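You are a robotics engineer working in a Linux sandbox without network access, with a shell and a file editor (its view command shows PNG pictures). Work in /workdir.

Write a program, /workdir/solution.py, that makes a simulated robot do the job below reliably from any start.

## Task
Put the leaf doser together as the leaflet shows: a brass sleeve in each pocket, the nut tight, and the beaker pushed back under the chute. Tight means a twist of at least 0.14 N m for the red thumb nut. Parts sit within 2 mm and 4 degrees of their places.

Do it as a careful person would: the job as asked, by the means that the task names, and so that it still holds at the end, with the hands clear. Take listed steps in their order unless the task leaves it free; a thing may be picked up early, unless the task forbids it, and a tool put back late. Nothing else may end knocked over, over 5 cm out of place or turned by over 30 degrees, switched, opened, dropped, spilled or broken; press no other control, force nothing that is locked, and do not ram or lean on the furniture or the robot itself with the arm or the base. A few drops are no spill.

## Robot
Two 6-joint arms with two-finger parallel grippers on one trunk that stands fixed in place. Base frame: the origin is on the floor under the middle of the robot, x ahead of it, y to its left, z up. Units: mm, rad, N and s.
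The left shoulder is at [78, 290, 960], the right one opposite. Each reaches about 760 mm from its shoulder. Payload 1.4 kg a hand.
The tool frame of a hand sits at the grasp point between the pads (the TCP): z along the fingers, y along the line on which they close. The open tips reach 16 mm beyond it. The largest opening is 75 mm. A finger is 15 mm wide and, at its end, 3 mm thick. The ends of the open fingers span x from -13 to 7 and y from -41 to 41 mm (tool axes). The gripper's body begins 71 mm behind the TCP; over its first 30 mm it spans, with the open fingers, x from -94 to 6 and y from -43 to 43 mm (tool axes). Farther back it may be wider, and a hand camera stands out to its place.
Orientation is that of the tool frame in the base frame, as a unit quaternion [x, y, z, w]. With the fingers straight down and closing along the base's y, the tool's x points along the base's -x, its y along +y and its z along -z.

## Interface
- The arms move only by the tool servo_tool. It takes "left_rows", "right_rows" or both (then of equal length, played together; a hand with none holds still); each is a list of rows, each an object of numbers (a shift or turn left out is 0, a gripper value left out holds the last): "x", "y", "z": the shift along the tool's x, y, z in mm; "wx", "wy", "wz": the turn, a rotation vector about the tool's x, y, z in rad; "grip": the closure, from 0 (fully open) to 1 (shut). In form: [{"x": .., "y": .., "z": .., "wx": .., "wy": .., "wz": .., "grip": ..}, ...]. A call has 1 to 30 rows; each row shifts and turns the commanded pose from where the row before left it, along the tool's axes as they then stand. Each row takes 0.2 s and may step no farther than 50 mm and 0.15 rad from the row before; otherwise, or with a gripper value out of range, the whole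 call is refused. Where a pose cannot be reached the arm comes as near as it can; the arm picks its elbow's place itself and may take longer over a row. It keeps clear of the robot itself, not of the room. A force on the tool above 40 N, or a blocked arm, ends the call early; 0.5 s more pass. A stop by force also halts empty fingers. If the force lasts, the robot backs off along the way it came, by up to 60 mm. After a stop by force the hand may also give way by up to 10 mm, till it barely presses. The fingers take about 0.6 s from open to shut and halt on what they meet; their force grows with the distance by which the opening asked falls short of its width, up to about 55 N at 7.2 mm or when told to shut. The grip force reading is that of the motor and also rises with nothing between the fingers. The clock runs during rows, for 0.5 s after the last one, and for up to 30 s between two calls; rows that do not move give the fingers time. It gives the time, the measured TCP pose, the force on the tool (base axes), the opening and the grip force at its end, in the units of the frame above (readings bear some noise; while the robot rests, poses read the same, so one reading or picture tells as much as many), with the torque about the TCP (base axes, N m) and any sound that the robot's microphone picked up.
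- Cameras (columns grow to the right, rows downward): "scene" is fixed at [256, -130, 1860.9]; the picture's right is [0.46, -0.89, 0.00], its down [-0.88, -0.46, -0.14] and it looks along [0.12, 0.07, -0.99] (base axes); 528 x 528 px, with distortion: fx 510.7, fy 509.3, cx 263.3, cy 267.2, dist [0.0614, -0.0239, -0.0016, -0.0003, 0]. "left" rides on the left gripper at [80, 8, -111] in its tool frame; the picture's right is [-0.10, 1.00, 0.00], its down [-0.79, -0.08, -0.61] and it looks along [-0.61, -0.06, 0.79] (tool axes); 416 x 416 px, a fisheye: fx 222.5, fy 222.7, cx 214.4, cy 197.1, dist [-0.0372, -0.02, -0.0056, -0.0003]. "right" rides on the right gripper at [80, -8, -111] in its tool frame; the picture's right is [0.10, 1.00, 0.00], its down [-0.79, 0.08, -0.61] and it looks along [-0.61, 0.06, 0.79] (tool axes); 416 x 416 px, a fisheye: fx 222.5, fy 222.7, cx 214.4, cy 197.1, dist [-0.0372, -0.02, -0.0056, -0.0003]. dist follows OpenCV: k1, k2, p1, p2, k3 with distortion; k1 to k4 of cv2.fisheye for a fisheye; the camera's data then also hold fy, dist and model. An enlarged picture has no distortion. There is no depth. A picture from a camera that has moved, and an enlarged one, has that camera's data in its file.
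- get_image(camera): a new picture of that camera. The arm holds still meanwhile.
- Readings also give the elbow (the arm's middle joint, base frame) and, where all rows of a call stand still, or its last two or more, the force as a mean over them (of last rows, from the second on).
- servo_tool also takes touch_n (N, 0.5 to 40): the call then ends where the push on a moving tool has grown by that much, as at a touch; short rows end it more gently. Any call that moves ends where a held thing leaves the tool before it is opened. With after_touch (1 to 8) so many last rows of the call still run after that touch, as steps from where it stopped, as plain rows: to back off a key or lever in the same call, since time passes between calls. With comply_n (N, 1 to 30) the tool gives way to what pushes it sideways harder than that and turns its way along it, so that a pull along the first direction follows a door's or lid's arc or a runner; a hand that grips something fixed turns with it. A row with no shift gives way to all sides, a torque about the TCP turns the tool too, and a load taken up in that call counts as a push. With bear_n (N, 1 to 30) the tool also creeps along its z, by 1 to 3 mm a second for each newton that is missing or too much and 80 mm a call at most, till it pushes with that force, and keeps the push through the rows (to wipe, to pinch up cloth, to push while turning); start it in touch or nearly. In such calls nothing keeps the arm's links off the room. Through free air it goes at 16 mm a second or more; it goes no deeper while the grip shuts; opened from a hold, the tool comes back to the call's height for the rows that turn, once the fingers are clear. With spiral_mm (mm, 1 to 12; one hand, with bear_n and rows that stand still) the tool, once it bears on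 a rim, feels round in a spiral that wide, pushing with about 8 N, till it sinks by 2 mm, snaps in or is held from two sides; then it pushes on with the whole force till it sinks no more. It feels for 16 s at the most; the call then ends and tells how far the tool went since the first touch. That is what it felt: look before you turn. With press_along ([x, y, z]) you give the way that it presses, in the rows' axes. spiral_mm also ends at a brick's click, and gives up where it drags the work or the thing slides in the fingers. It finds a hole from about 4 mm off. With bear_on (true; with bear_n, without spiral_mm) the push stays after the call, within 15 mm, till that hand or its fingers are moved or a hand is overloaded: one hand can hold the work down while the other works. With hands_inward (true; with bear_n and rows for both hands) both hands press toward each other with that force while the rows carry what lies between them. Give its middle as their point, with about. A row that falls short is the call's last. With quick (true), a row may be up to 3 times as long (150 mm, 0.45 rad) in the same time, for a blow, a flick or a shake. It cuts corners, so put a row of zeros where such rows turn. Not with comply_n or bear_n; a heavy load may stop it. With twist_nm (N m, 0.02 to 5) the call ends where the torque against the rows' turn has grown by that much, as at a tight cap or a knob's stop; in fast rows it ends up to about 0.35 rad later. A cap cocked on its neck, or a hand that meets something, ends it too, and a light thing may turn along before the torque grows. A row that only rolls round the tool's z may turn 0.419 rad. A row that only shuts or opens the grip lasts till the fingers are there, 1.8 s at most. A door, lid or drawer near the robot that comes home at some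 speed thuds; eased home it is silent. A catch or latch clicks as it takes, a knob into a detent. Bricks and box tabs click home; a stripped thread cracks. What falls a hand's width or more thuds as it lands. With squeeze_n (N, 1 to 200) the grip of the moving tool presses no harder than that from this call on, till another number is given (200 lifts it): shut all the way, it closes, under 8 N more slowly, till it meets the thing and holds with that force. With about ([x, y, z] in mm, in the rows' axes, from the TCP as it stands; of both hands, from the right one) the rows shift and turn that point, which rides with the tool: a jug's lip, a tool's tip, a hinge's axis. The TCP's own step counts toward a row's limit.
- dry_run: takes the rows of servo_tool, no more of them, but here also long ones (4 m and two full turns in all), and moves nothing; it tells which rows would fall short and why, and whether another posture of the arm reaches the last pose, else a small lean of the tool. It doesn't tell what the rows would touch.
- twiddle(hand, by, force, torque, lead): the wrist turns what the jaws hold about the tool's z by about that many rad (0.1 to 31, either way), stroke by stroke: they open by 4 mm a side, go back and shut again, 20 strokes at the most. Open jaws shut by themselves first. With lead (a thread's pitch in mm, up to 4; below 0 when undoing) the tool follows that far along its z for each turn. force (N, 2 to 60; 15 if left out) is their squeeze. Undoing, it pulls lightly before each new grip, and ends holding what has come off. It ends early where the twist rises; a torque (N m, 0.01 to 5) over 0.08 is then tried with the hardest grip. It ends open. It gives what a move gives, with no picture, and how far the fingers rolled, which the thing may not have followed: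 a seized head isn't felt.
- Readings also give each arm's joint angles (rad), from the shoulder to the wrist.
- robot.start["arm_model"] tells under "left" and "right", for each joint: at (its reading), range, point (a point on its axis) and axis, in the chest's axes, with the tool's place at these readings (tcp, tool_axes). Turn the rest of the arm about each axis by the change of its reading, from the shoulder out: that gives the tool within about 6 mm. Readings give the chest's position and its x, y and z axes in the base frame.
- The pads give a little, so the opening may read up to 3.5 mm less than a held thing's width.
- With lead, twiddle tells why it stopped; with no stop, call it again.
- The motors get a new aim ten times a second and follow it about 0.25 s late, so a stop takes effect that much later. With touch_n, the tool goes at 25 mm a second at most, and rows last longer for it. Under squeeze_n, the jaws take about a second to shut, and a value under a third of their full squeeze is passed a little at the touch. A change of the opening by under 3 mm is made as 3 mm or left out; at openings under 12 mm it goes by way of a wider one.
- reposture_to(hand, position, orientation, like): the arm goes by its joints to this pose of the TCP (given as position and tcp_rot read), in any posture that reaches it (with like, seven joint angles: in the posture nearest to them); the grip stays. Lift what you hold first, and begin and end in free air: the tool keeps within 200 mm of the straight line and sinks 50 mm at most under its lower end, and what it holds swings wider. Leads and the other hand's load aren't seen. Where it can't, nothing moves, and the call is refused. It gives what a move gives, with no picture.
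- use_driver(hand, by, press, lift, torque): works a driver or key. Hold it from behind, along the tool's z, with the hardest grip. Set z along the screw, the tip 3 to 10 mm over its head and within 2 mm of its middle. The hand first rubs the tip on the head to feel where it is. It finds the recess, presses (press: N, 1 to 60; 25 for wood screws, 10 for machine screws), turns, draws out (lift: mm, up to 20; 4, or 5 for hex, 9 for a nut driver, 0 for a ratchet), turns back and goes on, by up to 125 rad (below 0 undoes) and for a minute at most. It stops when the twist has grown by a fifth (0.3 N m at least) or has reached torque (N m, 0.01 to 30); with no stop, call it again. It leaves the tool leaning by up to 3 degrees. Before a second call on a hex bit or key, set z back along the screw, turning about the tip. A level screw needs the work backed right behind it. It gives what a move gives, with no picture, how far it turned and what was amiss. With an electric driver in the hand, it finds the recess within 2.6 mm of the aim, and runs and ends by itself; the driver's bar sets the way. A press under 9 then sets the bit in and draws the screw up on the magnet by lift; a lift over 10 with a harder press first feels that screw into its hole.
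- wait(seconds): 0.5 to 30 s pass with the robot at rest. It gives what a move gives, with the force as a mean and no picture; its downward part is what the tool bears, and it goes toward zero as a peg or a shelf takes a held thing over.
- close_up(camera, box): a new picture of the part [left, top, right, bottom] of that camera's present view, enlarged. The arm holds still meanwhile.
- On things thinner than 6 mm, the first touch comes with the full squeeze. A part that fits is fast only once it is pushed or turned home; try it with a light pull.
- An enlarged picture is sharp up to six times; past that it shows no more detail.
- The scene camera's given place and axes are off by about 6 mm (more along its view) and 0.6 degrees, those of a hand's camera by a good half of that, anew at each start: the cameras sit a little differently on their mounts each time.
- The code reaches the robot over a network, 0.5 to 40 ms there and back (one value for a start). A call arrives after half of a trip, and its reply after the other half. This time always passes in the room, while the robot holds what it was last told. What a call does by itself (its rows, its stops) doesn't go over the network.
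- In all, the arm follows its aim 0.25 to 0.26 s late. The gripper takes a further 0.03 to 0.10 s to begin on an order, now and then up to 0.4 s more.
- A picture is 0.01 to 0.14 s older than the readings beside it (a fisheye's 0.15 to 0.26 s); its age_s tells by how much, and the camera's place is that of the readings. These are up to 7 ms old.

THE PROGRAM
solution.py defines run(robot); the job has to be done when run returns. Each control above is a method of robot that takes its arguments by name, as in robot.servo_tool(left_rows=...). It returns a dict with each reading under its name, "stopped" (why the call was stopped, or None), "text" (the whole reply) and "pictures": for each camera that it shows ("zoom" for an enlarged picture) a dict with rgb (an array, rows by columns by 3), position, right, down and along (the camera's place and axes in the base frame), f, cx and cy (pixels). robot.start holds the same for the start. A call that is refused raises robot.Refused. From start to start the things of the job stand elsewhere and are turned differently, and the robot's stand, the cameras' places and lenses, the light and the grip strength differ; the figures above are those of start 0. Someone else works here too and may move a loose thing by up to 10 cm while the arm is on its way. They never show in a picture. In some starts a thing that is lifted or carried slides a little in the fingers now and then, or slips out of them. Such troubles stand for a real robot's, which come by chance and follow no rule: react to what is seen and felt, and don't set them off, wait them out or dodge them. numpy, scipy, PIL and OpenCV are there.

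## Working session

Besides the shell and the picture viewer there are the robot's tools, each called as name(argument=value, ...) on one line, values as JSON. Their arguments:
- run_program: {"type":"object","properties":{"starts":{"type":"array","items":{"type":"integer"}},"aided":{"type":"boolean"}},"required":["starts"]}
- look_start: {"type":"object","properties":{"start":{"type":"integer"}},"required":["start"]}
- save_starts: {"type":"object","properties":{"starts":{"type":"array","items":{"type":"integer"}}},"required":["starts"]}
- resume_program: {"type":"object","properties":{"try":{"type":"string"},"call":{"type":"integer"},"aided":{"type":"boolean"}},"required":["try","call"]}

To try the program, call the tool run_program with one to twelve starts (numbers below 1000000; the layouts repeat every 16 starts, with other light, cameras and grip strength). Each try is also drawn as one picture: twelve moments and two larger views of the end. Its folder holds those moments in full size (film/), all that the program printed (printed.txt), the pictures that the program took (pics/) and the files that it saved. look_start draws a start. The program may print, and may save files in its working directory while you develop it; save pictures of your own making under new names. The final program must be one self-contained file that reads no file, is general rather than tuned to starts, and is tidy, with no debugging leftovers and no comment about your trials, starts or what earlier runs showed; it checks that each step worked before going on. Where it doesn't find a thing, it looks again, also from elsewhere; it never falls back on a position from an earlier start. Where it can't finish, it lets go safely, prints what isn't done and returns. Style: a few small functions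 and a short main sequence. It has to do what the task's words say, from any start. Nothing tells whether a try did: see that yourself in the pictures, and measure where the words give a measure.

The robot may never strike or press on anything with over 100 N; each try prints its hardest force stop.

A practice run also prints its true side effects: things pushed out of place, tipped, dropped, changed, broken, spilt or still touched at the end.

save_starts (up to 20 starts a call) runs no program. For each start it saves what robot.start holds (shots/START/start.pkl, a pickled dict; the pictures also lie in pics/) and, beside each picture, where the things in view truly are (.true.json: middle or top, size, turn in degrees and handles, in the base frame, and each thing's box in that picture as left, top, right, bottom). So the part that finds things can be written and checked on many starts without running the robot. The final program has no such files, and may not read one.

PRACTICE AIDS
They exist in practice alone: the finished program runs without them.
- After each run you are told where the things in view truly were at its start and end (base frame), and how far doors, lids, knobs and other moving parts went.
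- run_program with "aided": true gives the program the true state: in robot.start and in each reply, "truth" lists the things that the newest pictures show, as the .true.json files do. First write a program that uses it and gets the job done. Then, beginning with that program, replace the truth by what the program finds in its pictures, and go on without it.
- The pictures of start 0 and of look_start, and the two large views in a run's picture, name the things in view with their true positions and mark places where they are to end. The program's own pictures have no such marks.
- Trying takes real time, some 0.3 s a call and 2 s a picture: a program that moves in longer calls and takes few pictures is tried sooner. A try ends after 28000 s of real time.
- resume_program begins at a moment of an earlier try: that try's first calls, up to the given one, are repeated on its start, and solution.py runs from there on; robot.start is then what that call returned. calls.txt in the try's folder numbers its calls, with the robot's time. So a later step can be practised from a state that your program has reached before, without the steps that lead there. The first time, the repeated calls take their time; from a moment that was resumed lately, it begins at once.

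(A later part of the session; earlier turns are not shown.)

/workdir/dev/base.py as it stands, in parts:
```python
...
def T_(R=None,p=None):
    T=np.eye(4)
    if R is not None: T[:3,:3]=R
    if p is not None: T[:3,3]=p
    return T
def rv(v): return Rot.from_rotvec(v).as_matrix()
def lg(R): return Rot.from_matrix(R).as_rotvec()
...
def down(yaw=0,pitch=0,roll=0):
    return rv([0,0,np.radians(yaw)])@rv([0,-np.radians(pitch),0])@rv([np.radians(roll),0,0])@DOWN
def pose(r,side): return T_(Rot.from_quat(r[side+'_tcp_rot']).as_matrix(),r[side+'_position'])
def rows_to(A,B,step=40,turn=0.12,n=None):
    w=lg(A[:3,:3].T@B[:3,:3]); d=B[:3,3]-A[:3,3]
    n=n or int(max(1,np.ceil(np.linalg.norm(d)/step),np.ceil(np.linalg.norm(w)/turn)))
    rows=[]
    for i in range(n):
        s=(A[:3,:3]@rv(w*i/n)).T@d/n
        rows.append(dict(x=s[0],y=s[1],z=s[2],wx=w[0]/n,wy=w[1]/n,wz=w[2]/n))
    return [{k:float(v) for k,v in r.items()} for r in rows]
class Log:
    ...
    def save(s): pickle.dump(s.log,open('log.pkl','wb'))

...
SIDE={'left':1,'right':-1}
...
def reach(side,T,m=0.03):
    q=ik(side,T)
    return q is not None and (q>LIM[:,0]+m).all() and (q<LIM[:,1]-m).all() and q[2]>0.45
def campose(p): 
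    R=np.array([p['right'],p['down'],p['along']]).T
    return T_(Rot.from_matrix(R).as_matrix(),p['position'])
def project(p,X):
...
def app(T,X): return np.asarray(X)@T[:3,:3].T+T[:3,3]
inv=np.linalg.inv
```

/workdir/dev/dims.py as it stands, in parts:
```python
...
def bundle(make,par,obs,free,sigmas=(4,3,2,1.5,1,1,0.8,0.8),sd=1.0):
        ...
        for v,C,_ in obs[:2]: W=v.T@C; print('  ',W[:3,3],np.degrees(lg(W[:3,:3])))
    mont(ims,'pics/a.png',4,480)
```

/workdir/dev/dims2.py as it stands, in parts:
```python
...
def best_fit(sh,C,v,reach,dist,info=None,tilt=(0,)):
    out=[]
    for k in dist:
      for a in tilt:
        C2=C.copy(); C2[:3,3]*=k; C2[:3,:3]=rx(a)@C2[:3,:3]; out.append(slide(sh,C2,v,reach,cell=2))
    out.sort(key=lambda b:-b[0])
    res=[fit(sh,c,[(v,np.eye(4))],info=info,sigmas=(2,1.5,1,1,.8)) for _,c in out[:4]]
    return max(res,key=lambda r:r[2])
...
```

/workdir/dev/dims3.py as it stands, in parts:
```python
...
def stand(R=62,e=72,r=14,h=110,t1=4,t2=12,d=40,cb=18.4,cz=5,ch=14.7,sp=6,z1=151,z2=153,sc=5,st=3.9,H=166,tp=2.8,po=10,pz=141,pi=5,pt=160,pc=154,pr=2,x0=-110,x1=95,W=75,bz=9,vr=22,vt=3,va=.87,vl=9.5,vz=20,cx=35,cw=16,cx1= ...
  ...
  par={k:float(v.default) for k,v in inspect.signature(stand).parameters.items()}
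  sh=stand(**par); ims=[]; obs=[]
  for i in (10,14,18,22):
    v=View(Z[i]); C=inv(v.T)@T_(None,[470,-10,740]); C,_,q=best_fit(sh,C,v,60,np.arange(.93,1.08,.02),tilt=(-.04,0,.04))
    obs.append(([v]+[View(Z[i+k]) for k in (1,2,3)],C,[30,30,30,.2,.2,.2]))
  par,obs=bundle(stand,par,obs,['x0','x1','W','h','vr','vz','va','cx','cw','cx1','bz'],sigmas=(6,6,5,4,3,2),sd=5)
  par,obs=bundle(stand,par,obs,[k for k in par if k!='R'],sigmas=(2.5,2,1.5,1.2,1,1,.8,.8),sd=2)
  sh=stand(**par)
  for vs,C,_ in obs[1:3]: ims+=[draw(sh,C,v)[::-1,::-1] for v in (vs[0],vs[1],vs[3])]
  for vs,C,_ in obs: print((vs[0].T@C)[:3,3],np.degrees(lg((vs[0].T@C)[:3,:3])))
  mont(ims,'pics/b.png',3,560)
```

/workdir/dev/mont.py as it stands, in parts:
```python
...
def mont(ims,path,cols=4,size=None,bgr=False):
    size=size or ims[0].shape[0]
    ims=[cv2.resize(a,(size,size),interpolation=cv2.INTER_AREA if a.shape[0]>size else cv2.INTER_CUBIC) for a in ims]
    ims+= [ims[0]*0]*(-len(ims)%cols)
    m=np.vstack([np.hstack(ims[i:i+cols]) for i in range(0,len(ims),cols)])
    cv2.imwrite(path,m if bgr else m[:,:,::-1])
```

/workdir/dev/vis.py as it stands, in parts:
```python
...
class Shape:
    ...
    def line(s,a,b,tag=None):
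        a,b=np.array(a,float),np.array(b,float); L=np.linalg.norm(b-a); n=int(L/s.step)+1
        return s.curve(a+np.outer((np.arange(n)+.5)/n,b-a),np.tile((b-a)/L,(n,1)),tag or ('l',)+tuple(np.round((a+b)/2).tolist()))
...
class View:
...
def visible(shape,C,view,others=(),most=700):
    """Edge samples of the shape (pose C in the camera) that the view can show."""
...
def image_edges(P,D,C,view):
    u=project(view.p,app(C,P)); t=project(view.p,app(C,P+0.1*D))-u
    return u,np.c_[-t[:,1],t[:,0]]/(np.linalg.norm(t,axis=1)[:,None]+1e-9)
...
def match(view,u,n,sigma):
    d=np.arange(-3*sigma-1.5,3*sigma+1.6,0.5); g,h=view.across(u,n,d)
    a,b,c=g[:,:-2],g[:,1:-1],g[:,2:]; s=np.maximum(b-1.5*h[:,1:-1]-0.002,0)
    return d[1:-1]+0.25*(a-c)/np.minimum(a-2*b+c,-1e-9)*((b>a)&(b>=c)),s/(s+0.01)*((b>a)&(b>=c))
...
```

View /workdir/pics/b.png

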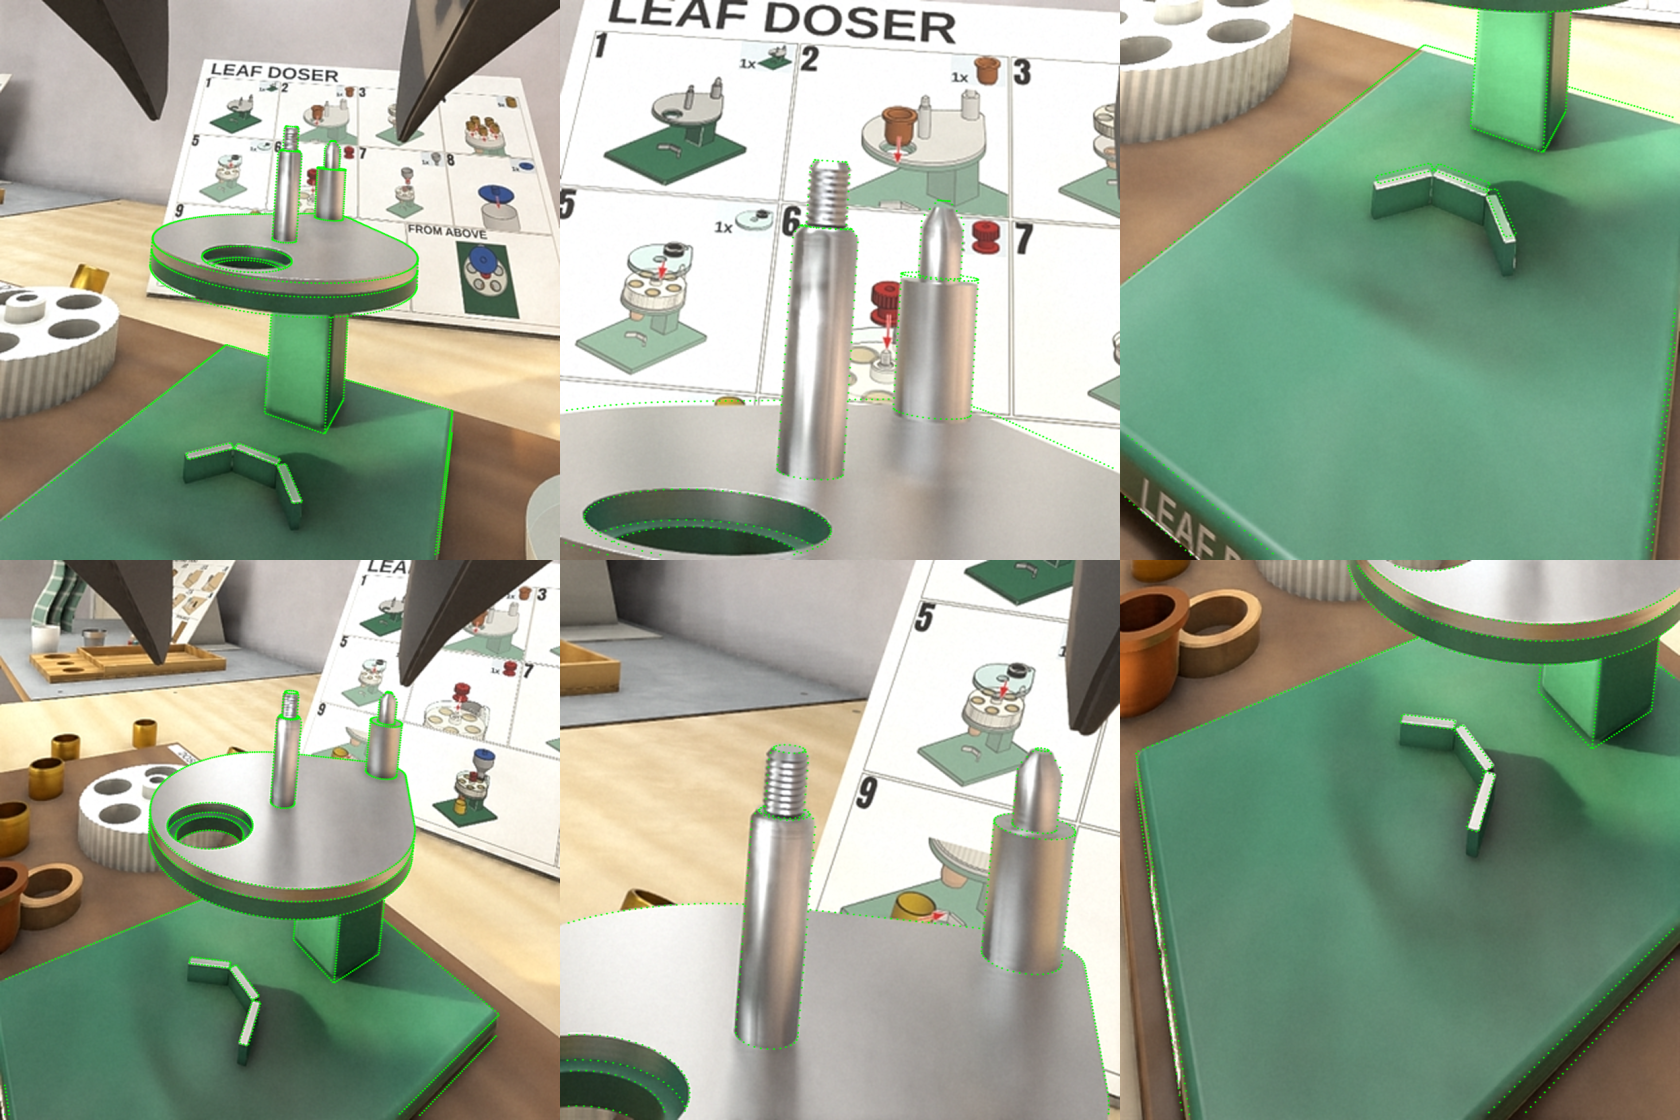

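```bash
cd /workdir; cat > dev/dims4.py <<'E'
from dims3 import *
L=pickle.load(open('runs/005_start0/log.pkl','rb')); Z=[r['pictures']['zoom'] for n,k,r in L if n=='close_up']
par=dict(R=63,e=73,r=14,h=112,t1=5,t2=12,d=40,cb=18.6,cz=5,ch=14.8,sp=6,z1=153.5,z2=155,sc=4.7,st=3.7,H=167,tp=2.9,po=9,pz=142.5,pi=5,pt=160,pc=155,pr=1.5,x0=-114.7,x1=89.7,W=74.7,bz=11.6,vr=22.5,vt=4,va=.87,vl=10.5,vz=23.5,cx=30.4,cw=17,cx1=65.6)
sh=stand(**par); obs=[]
for i in (10,14,18,22):
    v=View(Z[i]); C=inv(v.T)@T_(None,[467.5,-10,740]); C,_,q=best_fit(sh,C,v,60,np.arange(.93,1.08,.02),tilt=(-.04,0,.04))
    for k in range(4):
        v=View(Z[i+k]); C2,H,q=fit(sh,C,[(v,np.eye(4))],sigmas=(3,2,1.5,1,1)); W=v.T@C2
        print(i+k,'%.2f'%q,app(W,[0,0,112]),np.degrees(lg(W[:3,:3])),Z[i+k]['position'],Z[i+k]['f'],np.sqrt(np.diag(inv(H+1e-6*np.eye(6))))[3:]*57)
    obs.append(([View(Z[i+k]) for k in (0,1,2,3)],C,[30,30,30,.2,.2,.2]))
par,obs=bundle(stand,par,obs,[k for k in par if k!='d'],sigmas=(2.5,2,1.5,1.2,1,1,.8,.8),sd=1)
E
python3 dev/dims4.py
```

```text
10 0.64 [470.42 -15.61 847.62] [-1.41  0.73  0.63] [ 327.9 -104.3 1032.4] 346.8 [0.11 0.15 0.17]
11 0.60 [470.15 -15.63 848.1 ] [-1.64  0.85  0.55] [ 327.9 -104.3 1032.4] 886.2 [0.11 0.13 0.1 ]
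12 0.68 [470.53 -15.33 847.74] [-1.4   0.47  0.57] [ 327.9 -104.3 1032.4] 909.2 [0.08 0.13 0.13]
13 0.69 [470.38 -15.49 847.77] [-1.39  0.7   0.79] [ 327.9 -104.3 1032.4] 587.4 [0.07 0.09 0.17]
14 0.65 [476.29 -12.93 848.21] [-1.08 -0.14 -0.55] [252.6 -99.2 902.2] 349.9 [0.08 0.09 0.17]
15 0.56 [474.98 -13.44 847.7 ] [-1.34  0.34 -0.38] [252.6 -99.2 902.2] 958.8 [0.1  0.07 0.1 ]
16 0.62 [476.29 -12.8  846.75] [-1.36  0.2  -0.54] [252.6 -99.2 902.2] 883.8 [0.07 0.06 0.13]
17 0.54 [477.71 -13.63 846.59] [-0.98  0.46  0.06] [252.6 -99.2 902.1] 422.3 [0.1  0.08 0.11]
18 0.67 [472.1  -12.72 844.23] [-1.08  0.87  0.13] [ 333.7 -180.8  962.3] 347.9 [0.09 0.1  0.2 ]
19 0.61 [471.67 -13.05 844.58] [-1.26  1.    0.23] [ 333.7 -180.8  962.3] 899.4 [0.12 0.1  0.13]
20 0.69 [472.94 -11.92 843.6 ] [-0.98  0.89  0.06] [ 333.8 -180.8  962.3] 932.0 [0.05 0.12 0.2 ]
21 0.67 [472.39 -13.24 844.84] [-1.02  0.79 -0.08] [ 333.8 -180.7  962.2] 461.5 [0.06 0.08 0.11]
22 0.65 [472.68 -17.71 850.99] [-1.97  0.41  0.32] [256.1  17.4 964.3] 344.0 [0.09 0.12 0.19]
23 0.55 [471.55 -17.39 851.63] [-2.05  0.61  0.24] [256.1  17.4 964.3] 937.2 [0.11 0.1  0.11]
24 0.64 [473.58 -17.74 850.64] [-2.05  0.17  0.3 ] [256.1  17.4 964.3] 861.0 [0.1  0.09 0.17]
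25 0.76 [472.04 -17.44 851.61] [-2.03  0.33  0.35] [256.1  17.4 964.3] 462.7 [0.09 0.08 0.11]
R=62.98(0.07) e=72.80(0.18) r=14.05(0.16) h=111.71(0.23) t1=4.86(0.05) t2=11.75(0.05) cb=18.62(0.04) cz=4.94(0.06) ch=14.83(0.05) sp=5.95(0.03) z1=153.53(0.52) z2=155.08(0.28) sc=4.67(0.15) st=3.69(0.09) H=167.18(0.30) tp=2.92(0.19) po=8.92(0.06) pz=142.31(0.28) pi=4.90(0.09) pt=159.46(0.31) pc=154.66(0.57) pr=2.16(0.27) x0=-114.84(0.17) x1=90.09(0.35) W=74.95(0.11) bz=11.44(0.20) vr=22.63(0.13) vt=4.08(0.14) va=0.87(0.01) vl=10.46(0.14) vz=22.97(0.24) cx=30.29(0.24) cw=16.99(0.09) cx1=65.63(0.43) q 0.56
```

```bash
cd /workdir; cat > dev/dims5.py <<'E'
from dims3 import *
import dims, base, vis
L=pickle.load(open('runs/005_start0/log.pkl','rb')); Z=[r['pictures']['zoom'] for n,k,r in L if n=='close_up']
par=dict(R=63,e=73,r=14,h=112,t1=5,t2=12,d=40,cb=18.6,cz=5,ch=14.8,sp=6,z1=153.5,z2=155,sc=4.7,st=3.7,H=167,tp=2.9,po=9,pz=142.5,pi=5,pt=160,pc=155,pr=1.5,x0=-114.7,x1=89.7,W=74.7,bz=11.6,vr=22.5,vt=4,va=.87,vl=10.5,vz=23.5,cx=30.4,cw=17,cx1=65.6)
sh=stand(**par); obs=[]
for i in (10,14,18,22):
    v=View(Z[i]); C=inv(v.T)@T_(None,[467.5,-10,740]); C,_,q=best_fit(sh,C,v,60,np.arange(.93,1.08,.02),tilt=(-.04,0,.04))
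    obs.append(([View(Z[i+k]) for k in (0,1,2,3)],C,[30,30,30,.2,.2,.2]))
par,obs=bundle(stand,par,obs,[k for k in par if k!='d'],sigmas=(2.5,2,1.5,1.2,1,1,.8,.8),sd=1)
import matplotlib; matplotlib.use('Agg'); import matplotlib.pyplot as plt
sh=stand(**par); fig,ax=plt.subplots(4,4,figsize=(14,14))
for i,(vs,C,_) in enumerate(obs):
    for j,v in enumerate(vs):
        P,D=visible(sh,C,v); u,n=image_edges(P,D,C,v); d,w=match(v,u,n,1.5); p=w*np.exp(-.5*(d/2)**2); k=p.argmax(1); r=d[np.arange(len(k)),k]; ok=p.max(1)>.2
        ax[i,j].imshow(v.p['rgb']); ax[i,j].quiver(u[ok,0],u[ok,1],(n[:,0]*r)[ok],(n[:,1]*r)[ok],angles='xy',scale_units='xy',scale=.1,color='r',width=.003); ax[i,j].axis('off')
plt.tight_layout(); plt.savefig('pics/a.png',dpi=110)
E
python3 dev/dims5.py
```

```text
R=62.98(0.07) e=72.80(0.18) r=14.05(0.16) h=111.71(0.23) t1=4.86(0.05) t2=11.75(0.05) cb=18.62(0.04) cz=4.94(0.06) ch=14.83(0.05) sp=5.95(0.03) z1=153.53(0.52) z2=155.08(0.28) sc=4.67(0.15) st=3.69(0.09) H=167.18(0.30) tp=2.92(0.19) po=8.92(0.06) pz=142.31(0.28) pi=4.90(0.09) pt=159.46(0.31) pc=154.66(0.57) pr=2.16(0.27) x0=-114.84(0.17) x1=90.09(0.35) W=74.95(0.11) bz=11.44(0.20) vr=22.63(0.13) vt=4.08(0.14) va=0.87(0.01) vl=10.46(0.14) vz=22.97(0.24) cx=30.29(0.24) cw=16.99(0.09) cx1=65.63(0.43) q 0.56Traceback (most recent call last):
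  File "/workdir/dev/dims5.py", line 10, in <module>
    import matplotlib; matplotlib.use('Agg'); import matplotlib.pyplot as plt
    ^^^^^^^^^^^^^^^^^
ModuleNotFoundError: No module named 'matplotlib'
```

View /workdir/pics/a.png

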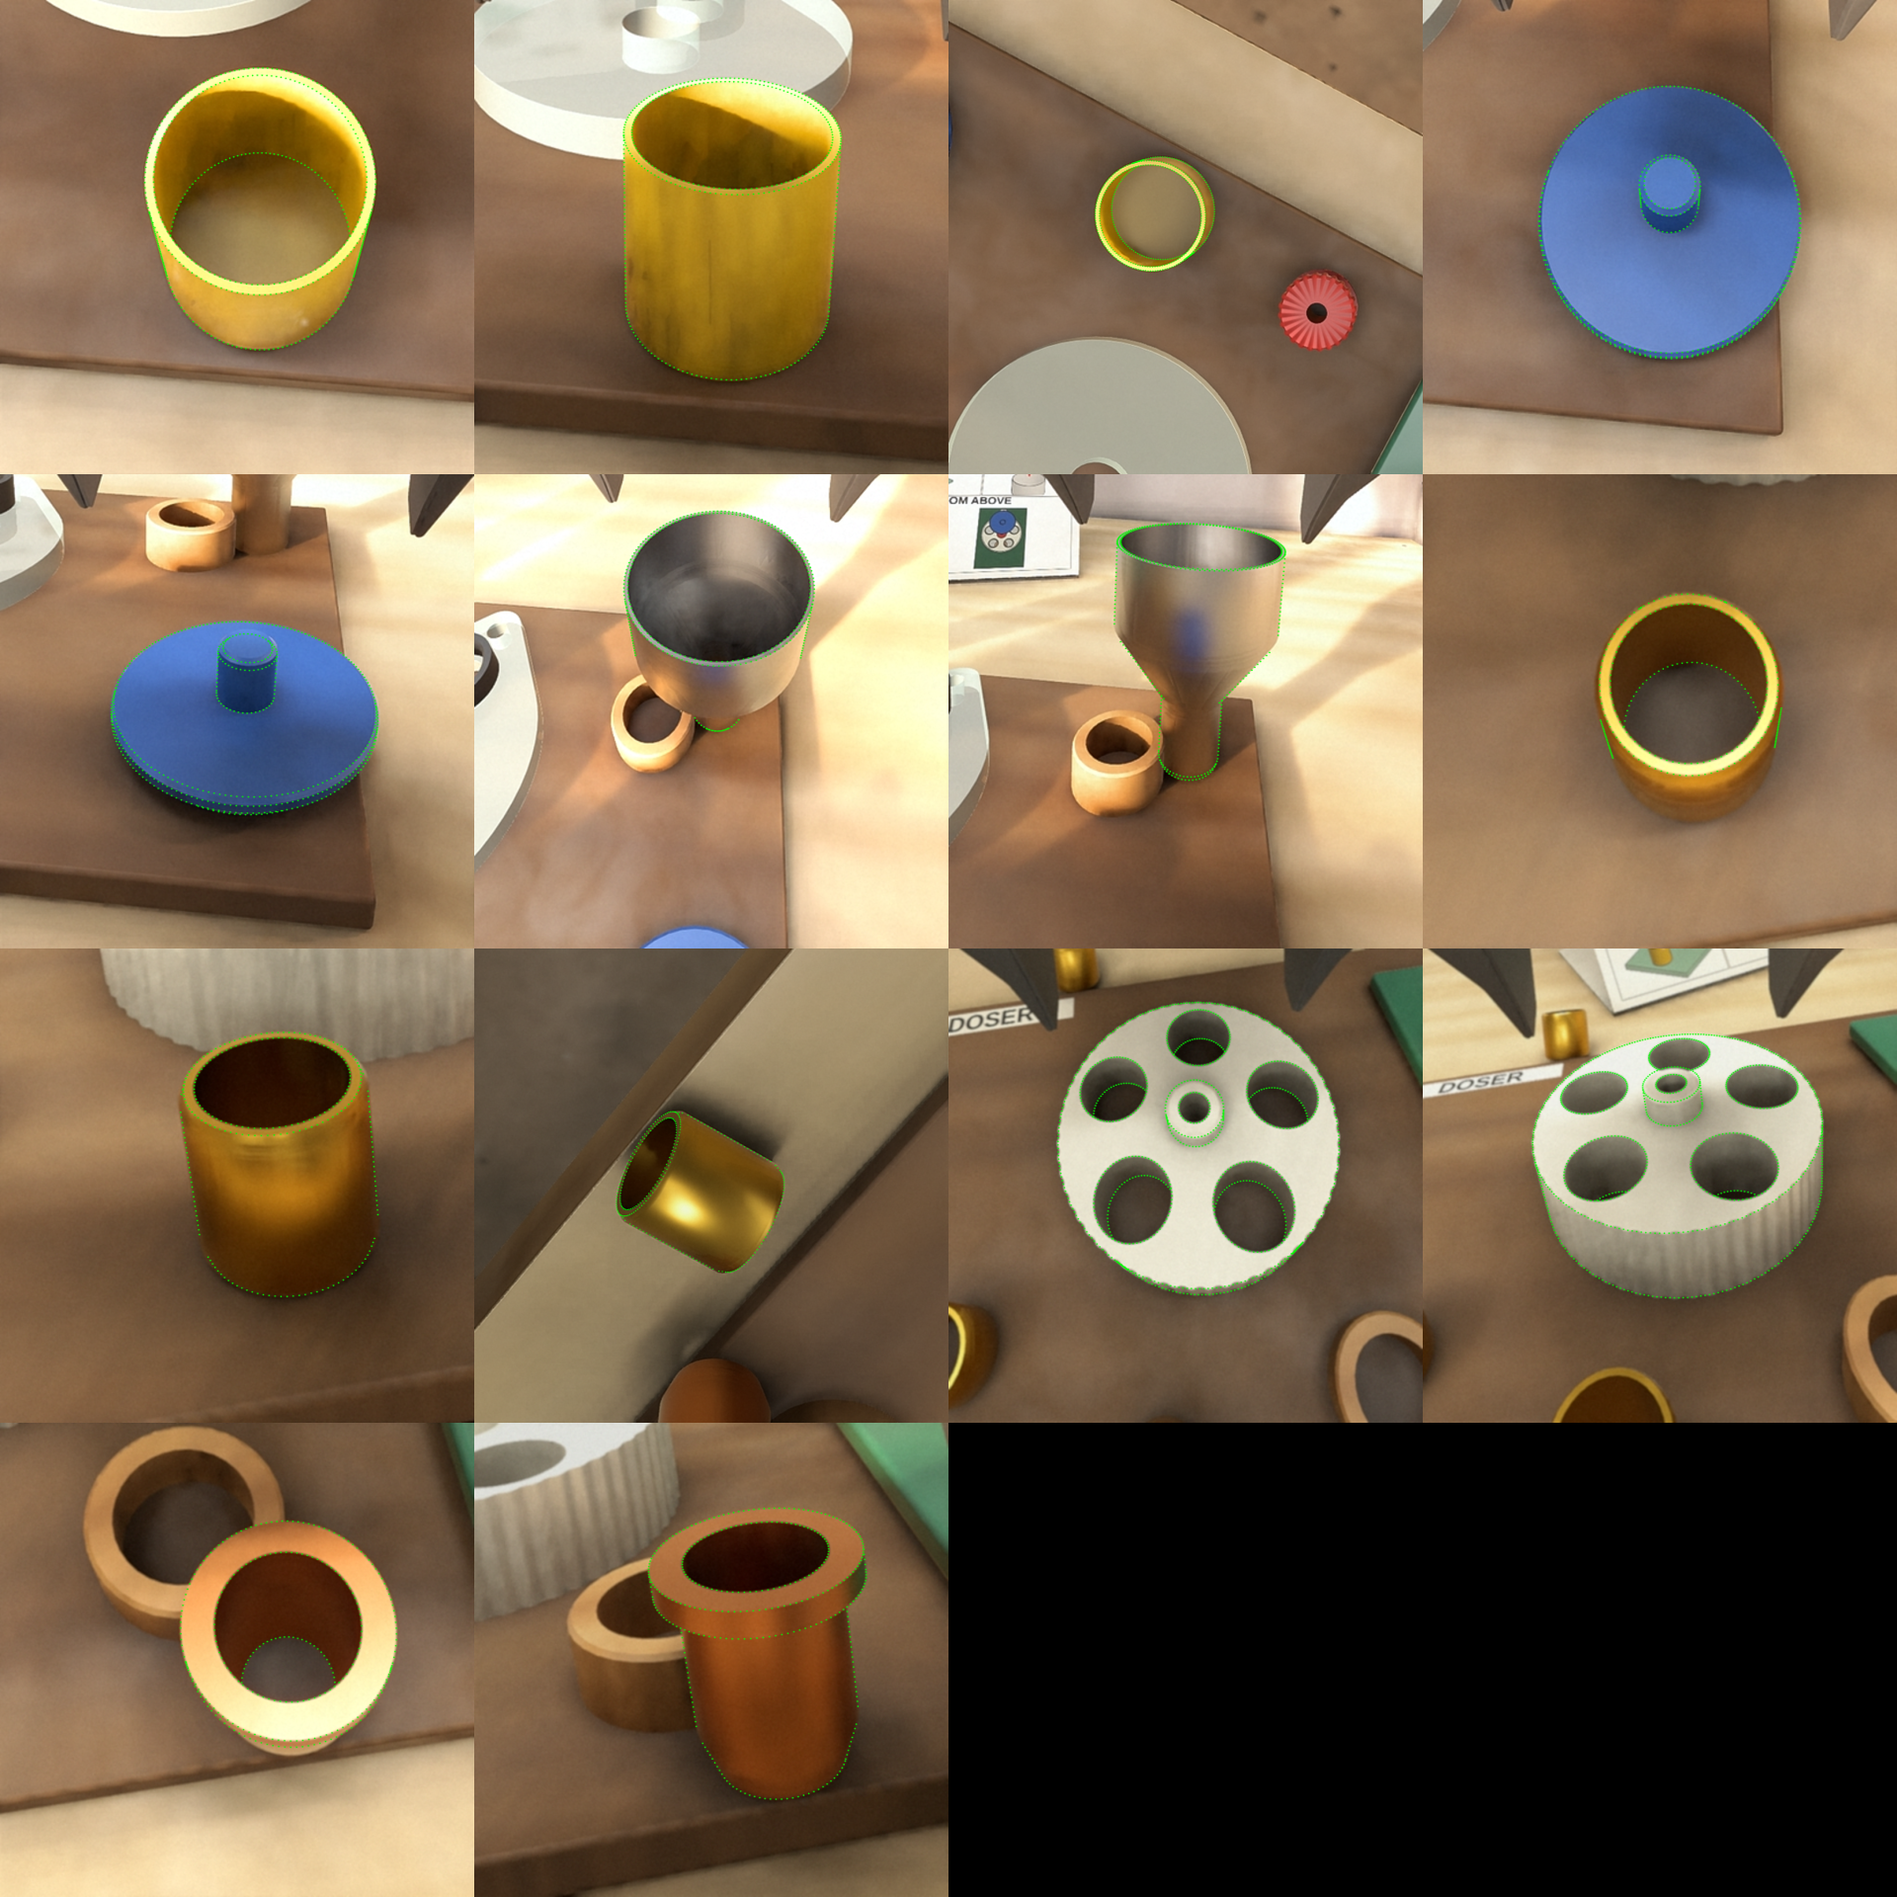

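```bash
cd /workdir; python3 - <<'E'
s=open('dev/dims5.py').read()
s=s[:s.index('import matplotlib')]+'''
sh=stand(**par); ims=[]
for i,(vs,C,_) in enumerate(obs[1:3]):
    for j,v in enumerate(vs):
        P,D=visible(sh,C,v); u,n=image_edges(P,D,C,v); d,w=match(v,u,n,1.5); p=w*np.exp(-.5*(d/2)**2); k=p.argmax(1); r=d[np.arange(len(k)),k]; ok=p.max(1)>.2
        im=v.p['rgb']//2+100
        for a,b in zip(u[ok],(u+n*r[:,None]*10)[ok]): cv2.line(im,tuple(int(x) for x in a),tuple(int(x) for x in b),(255,0,0),1,cv2.LINE_AA); cv2.circle(im,tuple(int(x) for x in a),0,(0,0,255))
        ims.append(im); print(v.p['cx'],v.p['cy'],v.p['f'],v.p['along'],v.p['age_s'])
mont(ims,'pics/a.png',4)
'''
open('dev/dims5.py','w').write(s)
E
python3 dev/dims5.py | tail -8
```

```text
210.3 362.2 349.9 [0.91 0.4  0.12] 0.208
246.1 407.5 958.8 [0.91 0.4  0.12] 0.204
145.0 589.3 883.8 [0.91 0.4  0.12] 0.191
144.6 626.9 422.3 [0.91 0.4  0.12] 0.211
207.6 373.5 347.9 [ 0.6   0.79 -0.12] 0.195
267.2 420.3 899.4 [ 0.6   0.79 -0.12] 0.215
83.7 634.3 932.0 [ 0.6   0.79 -0.12] 0.202
118.1 636.2 461.5 [ 0.6   0.79 -0.12] 0.198
```

View /workdir/pics/a.png

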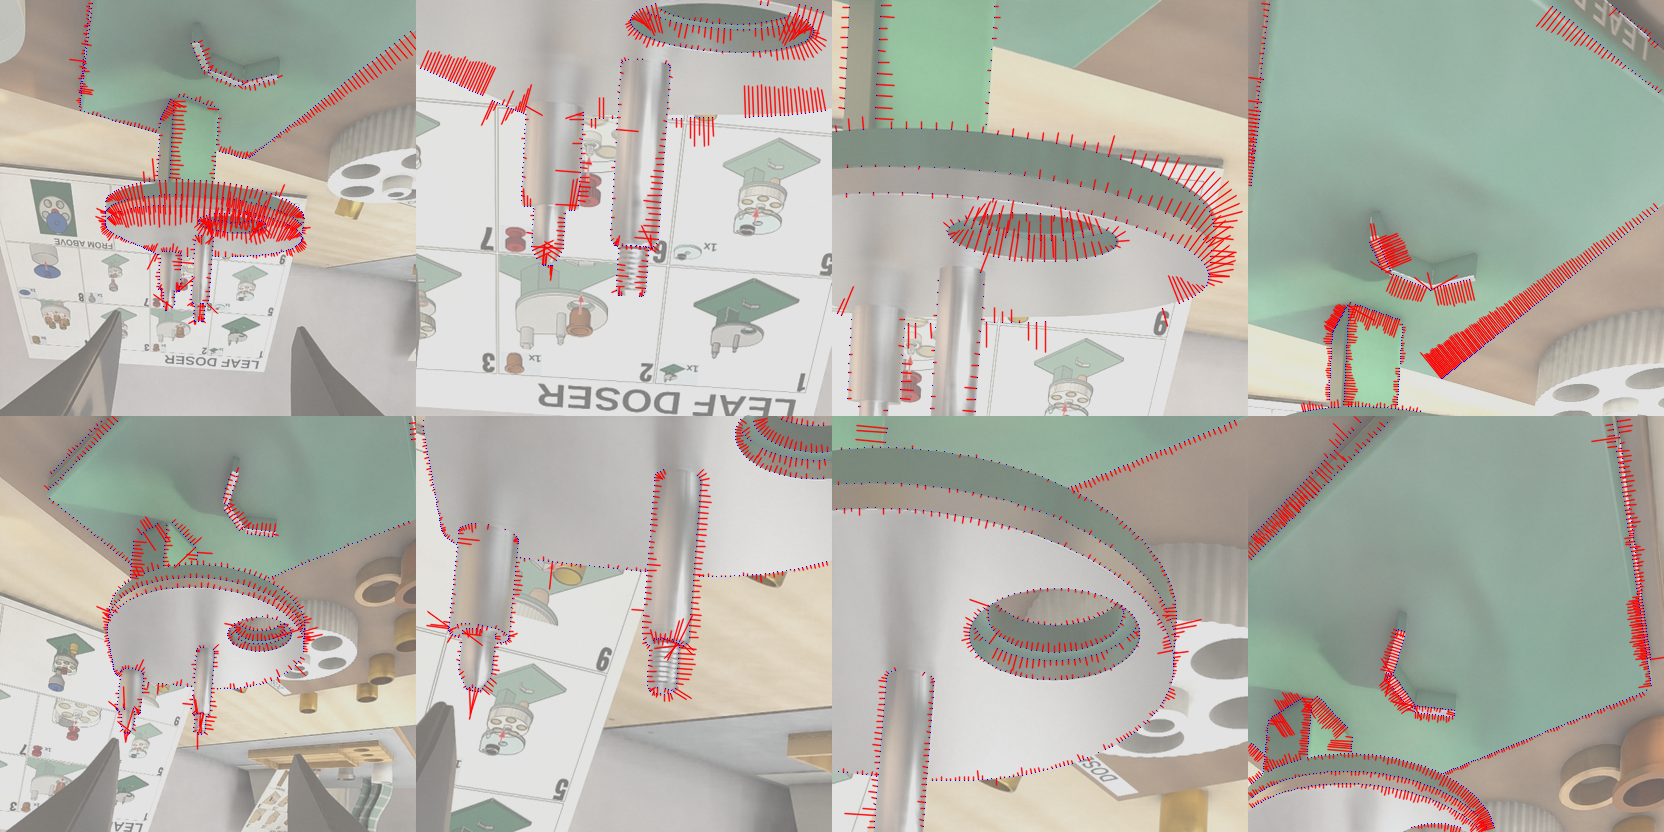

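```bash
cd /workdir; cat > solution.py <<'E'
import sys; sys.path.insert(0,'/workdir/dev')
from base import *
def run(robot):
    robot=Log(robot); rng=np.random.default_rng(int(robot.start['left_position'][0]*10))
    cmd={s:pose(robot.start,s) for s in SIDE}
    mount={s:inv(cmd[s])@campose(robot.start['pictures'][s]) for s in SIDE}
    last={}
    def go(side,T,grip=None,hold=1):
        rows=rows_to(cmd[side],T)+[{}]*hold
        if grip is not None: rows[0]['grip']=grip; rows+=[{'x':0}]*4
        r=robot.servo_tool(**{side+'_rows':[x or {'x':0} for x in rows]}); cmd[side]=T; last['r']=r; robot.log[-1][1]['cmd']=(side,T)
        if r['stopped']: print(r['stopped'])
        return r
    def zoom(side,X,rad,tag):
        p=robot.start['pictures'][side]
        u=project(p,X)[0]; h=rad/np.linalg.norm(X)*p['f']
        robot.close_up(camera=side,box=[int(max(0,u[0]-h)),int(max(0,u[1]-h)),int(min(415,u[0]+h)),int(min(415,u[1]+h))]); robot.log[-1][1]['tag']=tag
    st=[t for t in robot.start['truth'] if t['name']=='wheel cover' or t['name']=='doser stand']
    c=np.array([t for t in st if t['name']=='doser stand'][0]['centre'])+[12.5,0,26]; print(c)
    for s in SIDE: go(s,T_(down(0,20),[300,430*SIDE[s],980]))
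    for s in SIDE:
        for g in (0,.3,.6,1):
            go(s,cmd[s],g); zoom(s,app(inv(mount[s]),[0,0,-5]),55,'finger')
        go(s,cmd[s],0)
    for s in SIDE:
        n=0
        while n<14:
            R=down(-SIDE[s]*30+rng.uniform(-45,45),rng.uniform(10,55),rng.uniform(-10,10)); T=T_(R,c-R@[rng.uniform(-10,40),rng.uniform(-40,40),rng.uniform(100,150)])
            if not reach(s,T,.1) or T[2,3]<935 or not reach(s,T_(cmd[s][:3,:3]@rv(lg(cmd[s][:3,:3].T@R)/2),(cmd[s][:3,3]+T[:3,3])/2)): continue
            n+=1; go(s,T); zoom(s,app(inv(pose(last['r'],s)@mount[s]),c-[0,0,10]),100,'stand')
        go(s,T_(down(0,20),[300,430*SIDE[s],980]))
    go('left',T_(down(0,30),[380,60,950]))
    for yaw,pitch,off in [(90,50,[20,0,130]),(50,50,[20,0,150])]:
        R=down(yaw,pitch); T=T_(R,np.array([340,60,990])-R@off); print(reach('right',T))
        go('right',T); robot.get_image(camera='right'); zoom('right',app(inv(pose(last['r'],'right')@mount['right']),[370,60,970]),60,'other')
    robot.save()
E
```

```text
(no output)
```

run_program(starts=[0,2,7,14], aided=true)

```text
start 0: the program ran to its end; ended at 90 s after 85 calls; force stops 0; side effects: none; picture: runs/007_start0/film.png
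truly, at the start (base frame, mm): copper chute middle [358.0, 109.0, 759.0], turned 41.0 degrees; dosing wheel middle [484.0, 178.0, 761.0], turned -101.0 degrees; brass dosing sleeve middle [378.0, 206.0, 755.0], turned -168.0 degrees; brass dosing sleeve middle [419.0, 281.0, 755.0], turned 20.0 degrees; brass dosing sleeve middle [553.0, 381.0, 745.0], turned -97.0 degrees; brass dosing sleeve middle [455.0, 366.0, 745.0], turned -5.0 degrees; brass dosing sleeve middle [603.0, 239.0, 749.0], turned 157.0 degrees; wheel cover middle [497.0, -182.0, 754.0], turned -98.0 degrees; steel hopper middle [530.0, -333.0, 797.0], turned -66.0 degrees; hopper lid middle [400.0, -335.0, 754.0], turned -176.0 degrees; catch beaker middle [371.0, -210.0, 761.0], turned -90.0 degrees; red thumb nut middle [375.0, -135.0, 756.0], turned -90.0 degrees; doser stand middle [455.0, -10.0, 824.0], turned -90.0 degrees; doser board middle [465.0, -10.0, 745.0], turned -90.0 degrees
truly, at the end (base frame, mm): copper chute middle [358.0, 109.0, 759.0], turned 41.0 degrees; dosing wheel middle [484.0, 178.0, 761.0], turned -101.0 degrees; brass dosing sleeve middle [378.0, 206.0, 755.0], turned -168.0 degrees; brass dosing sleeve middle [419.0, 281.0, 755.0], turned 20.0 degrees; brass dosing sleeve middle [553.0, 381.0, 745.0], turned -97.0 degrees; brass dosing sleeve middle [455.0, 366.0, 745.0], turned -5.0 degrees; brass dosing sleeve middle [603.0, 239.0, 749.0], turned 157.0 degrees; wheel cover middle [497.0, -182.0, 754.0], turned -98.0 degrees; steel hopper middle [530.0, -333.0, 797.0], turned -66.0 degrees; hopper lid middle [400.0, -335.0, 754.0], turned -176.0 degrees; catch beaker middle [371.0, -210.0, 761.0], turned -90.0 degrees; red thumb nut middle [375.0, -135.0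, 756.0], turned -90.0 degrees; doser stand middle [455.0, -10.0, 824.0], turned -90.0 degrees; doser board middle [465.0, -10.0, 745.0], turned -90.0 degrees; leaf doser leaflet middle [810.0, 41.0, 863.0], turned -71.0 degrees
[467.5 -10.  850. ]
True
True

start 2: the program ran to its end; ended at 94 s after 85 calls; force stops 0; side effects: none; picture: runs/007_start2/film.png
truly, at the start (base frame, mm): copper chute middle [390.0, 225.0, 759.0], turned -90.0 degrees; dosing wheel middle [499.0, 262.0, 761.0], turned -73.0 degrees; brass dosing sleeve middle [377.0, 310.0, 755.0], turned 40.0 degrees; brass dosing sleeve middle [396.0, 396.0, 755.0], turned 35.0 degrees; brass dosing sleeve middle [603.0, 397.0, 745.0], turned 81.0 degrees; brass dosing sleeve middle [510.0, 474.0, 745.0], turned -165.0 degrees; brass dosing sleeve middle [434.0, 484.0, 744.0], turned 178.0 degrees; wheel cover middle [540.0, -109.0, 754.0], turned -114.0 degrees; steel hopper middle [533.0, -324.0, 762.0], turned 9.0 degrees; hopper lid middle [336.0, -261.0, 752.0], turned -132.0 degrees; catch beaker middle [334.0, -92.0, 758.0], turned 52.0 degrees; red thumb nut middle [408.0, -120.0, 756.0], turned -53.0 degrees; doser stand middle [455.0, 90.0, 824.0], turned -90.0 degrees; doser board middle [465.0, 90.0, 745.0], turned -90.0 degrees
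truly, at the end (base frame, mm): copper chute middle [390.0, 225.0, 759.0], turned -90.0 degrees; dosing wheel middle [499.0, 262.0, 761.0], turned -73.0 degrees; brass dosing sleeve middle [377.0, 310.0, 755.0], turned 40.0 degrees; brass dosing sleeve middle [396.0, 396.0, 755.0], turned 35.0 degrees; brass dosing sleeve middle [603.0, 397.0, 745.0], turned 81.0 degrees; brass dosing sleeve middle [510.0, 474.0, 745.0], turned -165.0 degrees; brass dosing sleeve middle [434.0, 484.0, 744.0], turned 178.0 degrees; wheel cover middle [540.0, -109.0, 754.0], turned -114.0 degrees; steel hopper middle [533.0, -324.0, 762.0], turned 9.0 degrees; hopper lid middle [336.0, -261.0, 752.0], turned -132.0 degrees; catch beaker middle [334.0, -92.0, 758.0], turned 52.0 degrees; red thumb nut middle [408.0, -120.0, 756.0], turned -53.0 degrees; doser stand middle [455.0, 90.0, 824.0], turned -90.0 degrees; doser board middle [465.0, 90.0, 745.0], turned -90.0 degrees; leaf doser leaflet middle [806.0, 71.0, 863.0], turned -81.0 degrees
[467.5  90.  850. ]
True
True

start 7: the program ran to its end; ended at 88 s after 85 calls; force stops 0; side effects: none; picture: runs/007_start7/film.png
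truly, at the start (base frame, mm): copper chute middle [350.0, 50.0, 744.0], turned 82.0 degrees; dosing wheel middle [550.0, 140.0, 761.0], turned -90.0 degrees; brass dosing sleeve middle [355.0, 161.0, 745.0], turned 86.0 degrees; brass dosing sleeve middle [431.0, 339.0, 745.0], turned -62.0 degrees; brass dosing sleeve middle [445.0, 221.0, 755.0], turned -135.0 degrees; brass dosing sleeve middle [522.0, 277.0, 755.0], turned -38.0 degrees; brass dosing sleeve middle [629.0, 241.0, 755.0], turned 156.0 degrees; wheel cover middle [595.0, -227.0, 754.0], turned 176.0 degrees; steel hopper middle [616.0, -377.0, 797.0], turned -61.0 degrees; hopper lid middle [410.0, -380.0, 754.0], turned -111.0 degrees; catch beaker middle [407.0, -276.0, 761.0], turned -31.0 degrees; red thumb nut middle [351.0, -154.0, 745.0], turned 86.0 degrees; doser stand middle [505.0, -60.0, 824.0], turned -90.0 degrees; doser board middle [515.0, -60.0, 745.0], turned -90.0 degrees
truly, at the end (base frame, mm): copper chute middle [350.0, 50.0, 744.0], turned 82.0 degrees; dosing wheel middle [550.0, 140.0, 761.0], turned -90.0 degrees; brass dosing sleeve middle [355.0, 161.0, 745.0], turned 86.0 degrees; brass dosing sleeve middle [431.0, 339.0, 745.0], turned -62.0 degrees; brass dosing sleeve middle [445.0, 221.0, 755.0], turned -135.0 degrees; brass dosing sleeve middle [522.0, 277.0, 755.0], turned -38.0 degrees; brass dosing sleeve middle [629.0, 241.0, 755.0], turned 156.0 degrees; wheel cover middle [595.0, -227.0, 754.0], turned 176.0 degrees; steel hopper middle [616.0, -377.0, 797.0], turned -61.0 degrees; hopper lid middle [410.0, -380.0, 754.0], turned -111.0 degrees; catch beaker middle [407.0, -276.0, 761.0], turned -31.0 degrees; red thumb nut middle [351.0, -154.0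, 745.0], turned 86.0 degrees; doser stand middle [505.0, -60.0, 824.0], turned -90.0 degrees; doser board middle [515.0, -60.0, 745.0], turned -90.0 degrees
[517.5 -60.  850. ]
True
True

start 14: the program ran to its end; ended at 97 s after 85 calls; force stops 0; side effects: none; picture: runs/007_start14/film.png
truly, at the start (base frame, mm): copper chute middle [299.0, 140.0, 744.0], turned 91.0 degrees; dosing wheel middle [558.0, 172.0, 761.0], turned 59.0 degrees; brass dosing sleeve middle [426.0, 126.0, 755.0], turned -81.0 degrees; brass dosing sleeve middle [568.0, 317.0, 745.0], turned 31.0 degrees; brass dosing sleeve middle [492.0, 336.0, 745.0], turned 4.0 degrees; brass dosing sleeve middle [393.0, 295.0, 755.0], turned 44.0 degrees; brass dosing sleeve middle [370.0, 213.0, 755.0], turned 73.0 degrees; wheel cover middle [497.0, -232.0, 754.0], turned -98.0 degrees; steel hopper middle [474.0, -360.0, 797.0], turned 5.0 degrees; hopper lid middle [364.0, -394.0, 754.0], turned -114.0 degrees; catch beaker middle [371.0, -260.0, 761.0], turned -90.0 degrees; red thumb nut middle [375.0, -185.0, 756.0], turned -90.0 degrees; doser stand middle [455.0, -60.0, 824.0], turned -90.0 degrees; doser board middle [465.0, -60.0, 745.0], turned -90.0 degrees
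truly, at the end (base frame, mm): copper chute middle [299.0, 140.0, 744.0], turned 91.0 degrees; dosing wheel middle [558.0, 172.0, 761.0], turned 59.0 degrees; brass dosing sleeve middle [426.0, 126.0, 755.0], turned -81.0 degrees; brass dosing sleeve middle [568.0, 317.0, 745.0], turned 31.0 degrees; brass dosing sleeve middle [492.0, 336.0, 745.0], turned 4.0 degrees; brass dosing sleeve middle [393.0, 295.0, 755.0], turned 44.0 degrees; brass dosing sleeve middle [370.0, 213.0, 755.0], turned 73.0 degrees; wheel cover middle [497.0, -232.0, 754.0], turned -98.0 degrees; steel hopper middle [474.0, -360.0, 797.0], turned 5.0 degrees; hopper lid middle [364.0, -394.0, 754.0], turned -114.0 degrees; catch beaker middle [371.0, -260.0, 761.0], turned -90.0 degrees; red thumb nut middle [375.0, -185.0, 756.0], turned -90.0 degrees; doser stand middle [455.0, -60.0, 824.0], turned -90.0 degrees; doser board middle [465.0, -60.0, 745.0], turned -90.0 degrees; leaf doser leaflet middle [796.0, 5.0, 863.0], turned -87.0 degrees
[467.5 -60.  850. ]
True
True
```

```bash
cd /workdir; python3 -c "
import sys; sys.path.insert(0,'dev')
from base import *; from mont import *
L=pickle.load(open('runs/007_start0/log.pkl','rb'))
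F=[r['pictures']['zoom']['rgb'][::-1,::-1] for n,k,r in L if k.get('tag')=='finger']
O=[r['pictures']['zoom']['rgb'][::-1,::-1] for n,k,r in L if k.get('tag')=='other']
G=[r['pictures']['right']['rgb'][::-1,::-1] for n,k,r in L if n=='get_image']
mont(F[4:]+[O[0],G[0],O[1],G[1]],'pics/a.png',4,480)
print([r['right_finger_gap'] for n,k,r in L[:24] if n=='servo_tool'])
"
```

```text
[74.9, 74.9, 74.9, 74.9, 74.9, 74.9, 74.9, 74.9, 53.0, 30.0, 0.0, 74.9, 74.9, 74.9]
```

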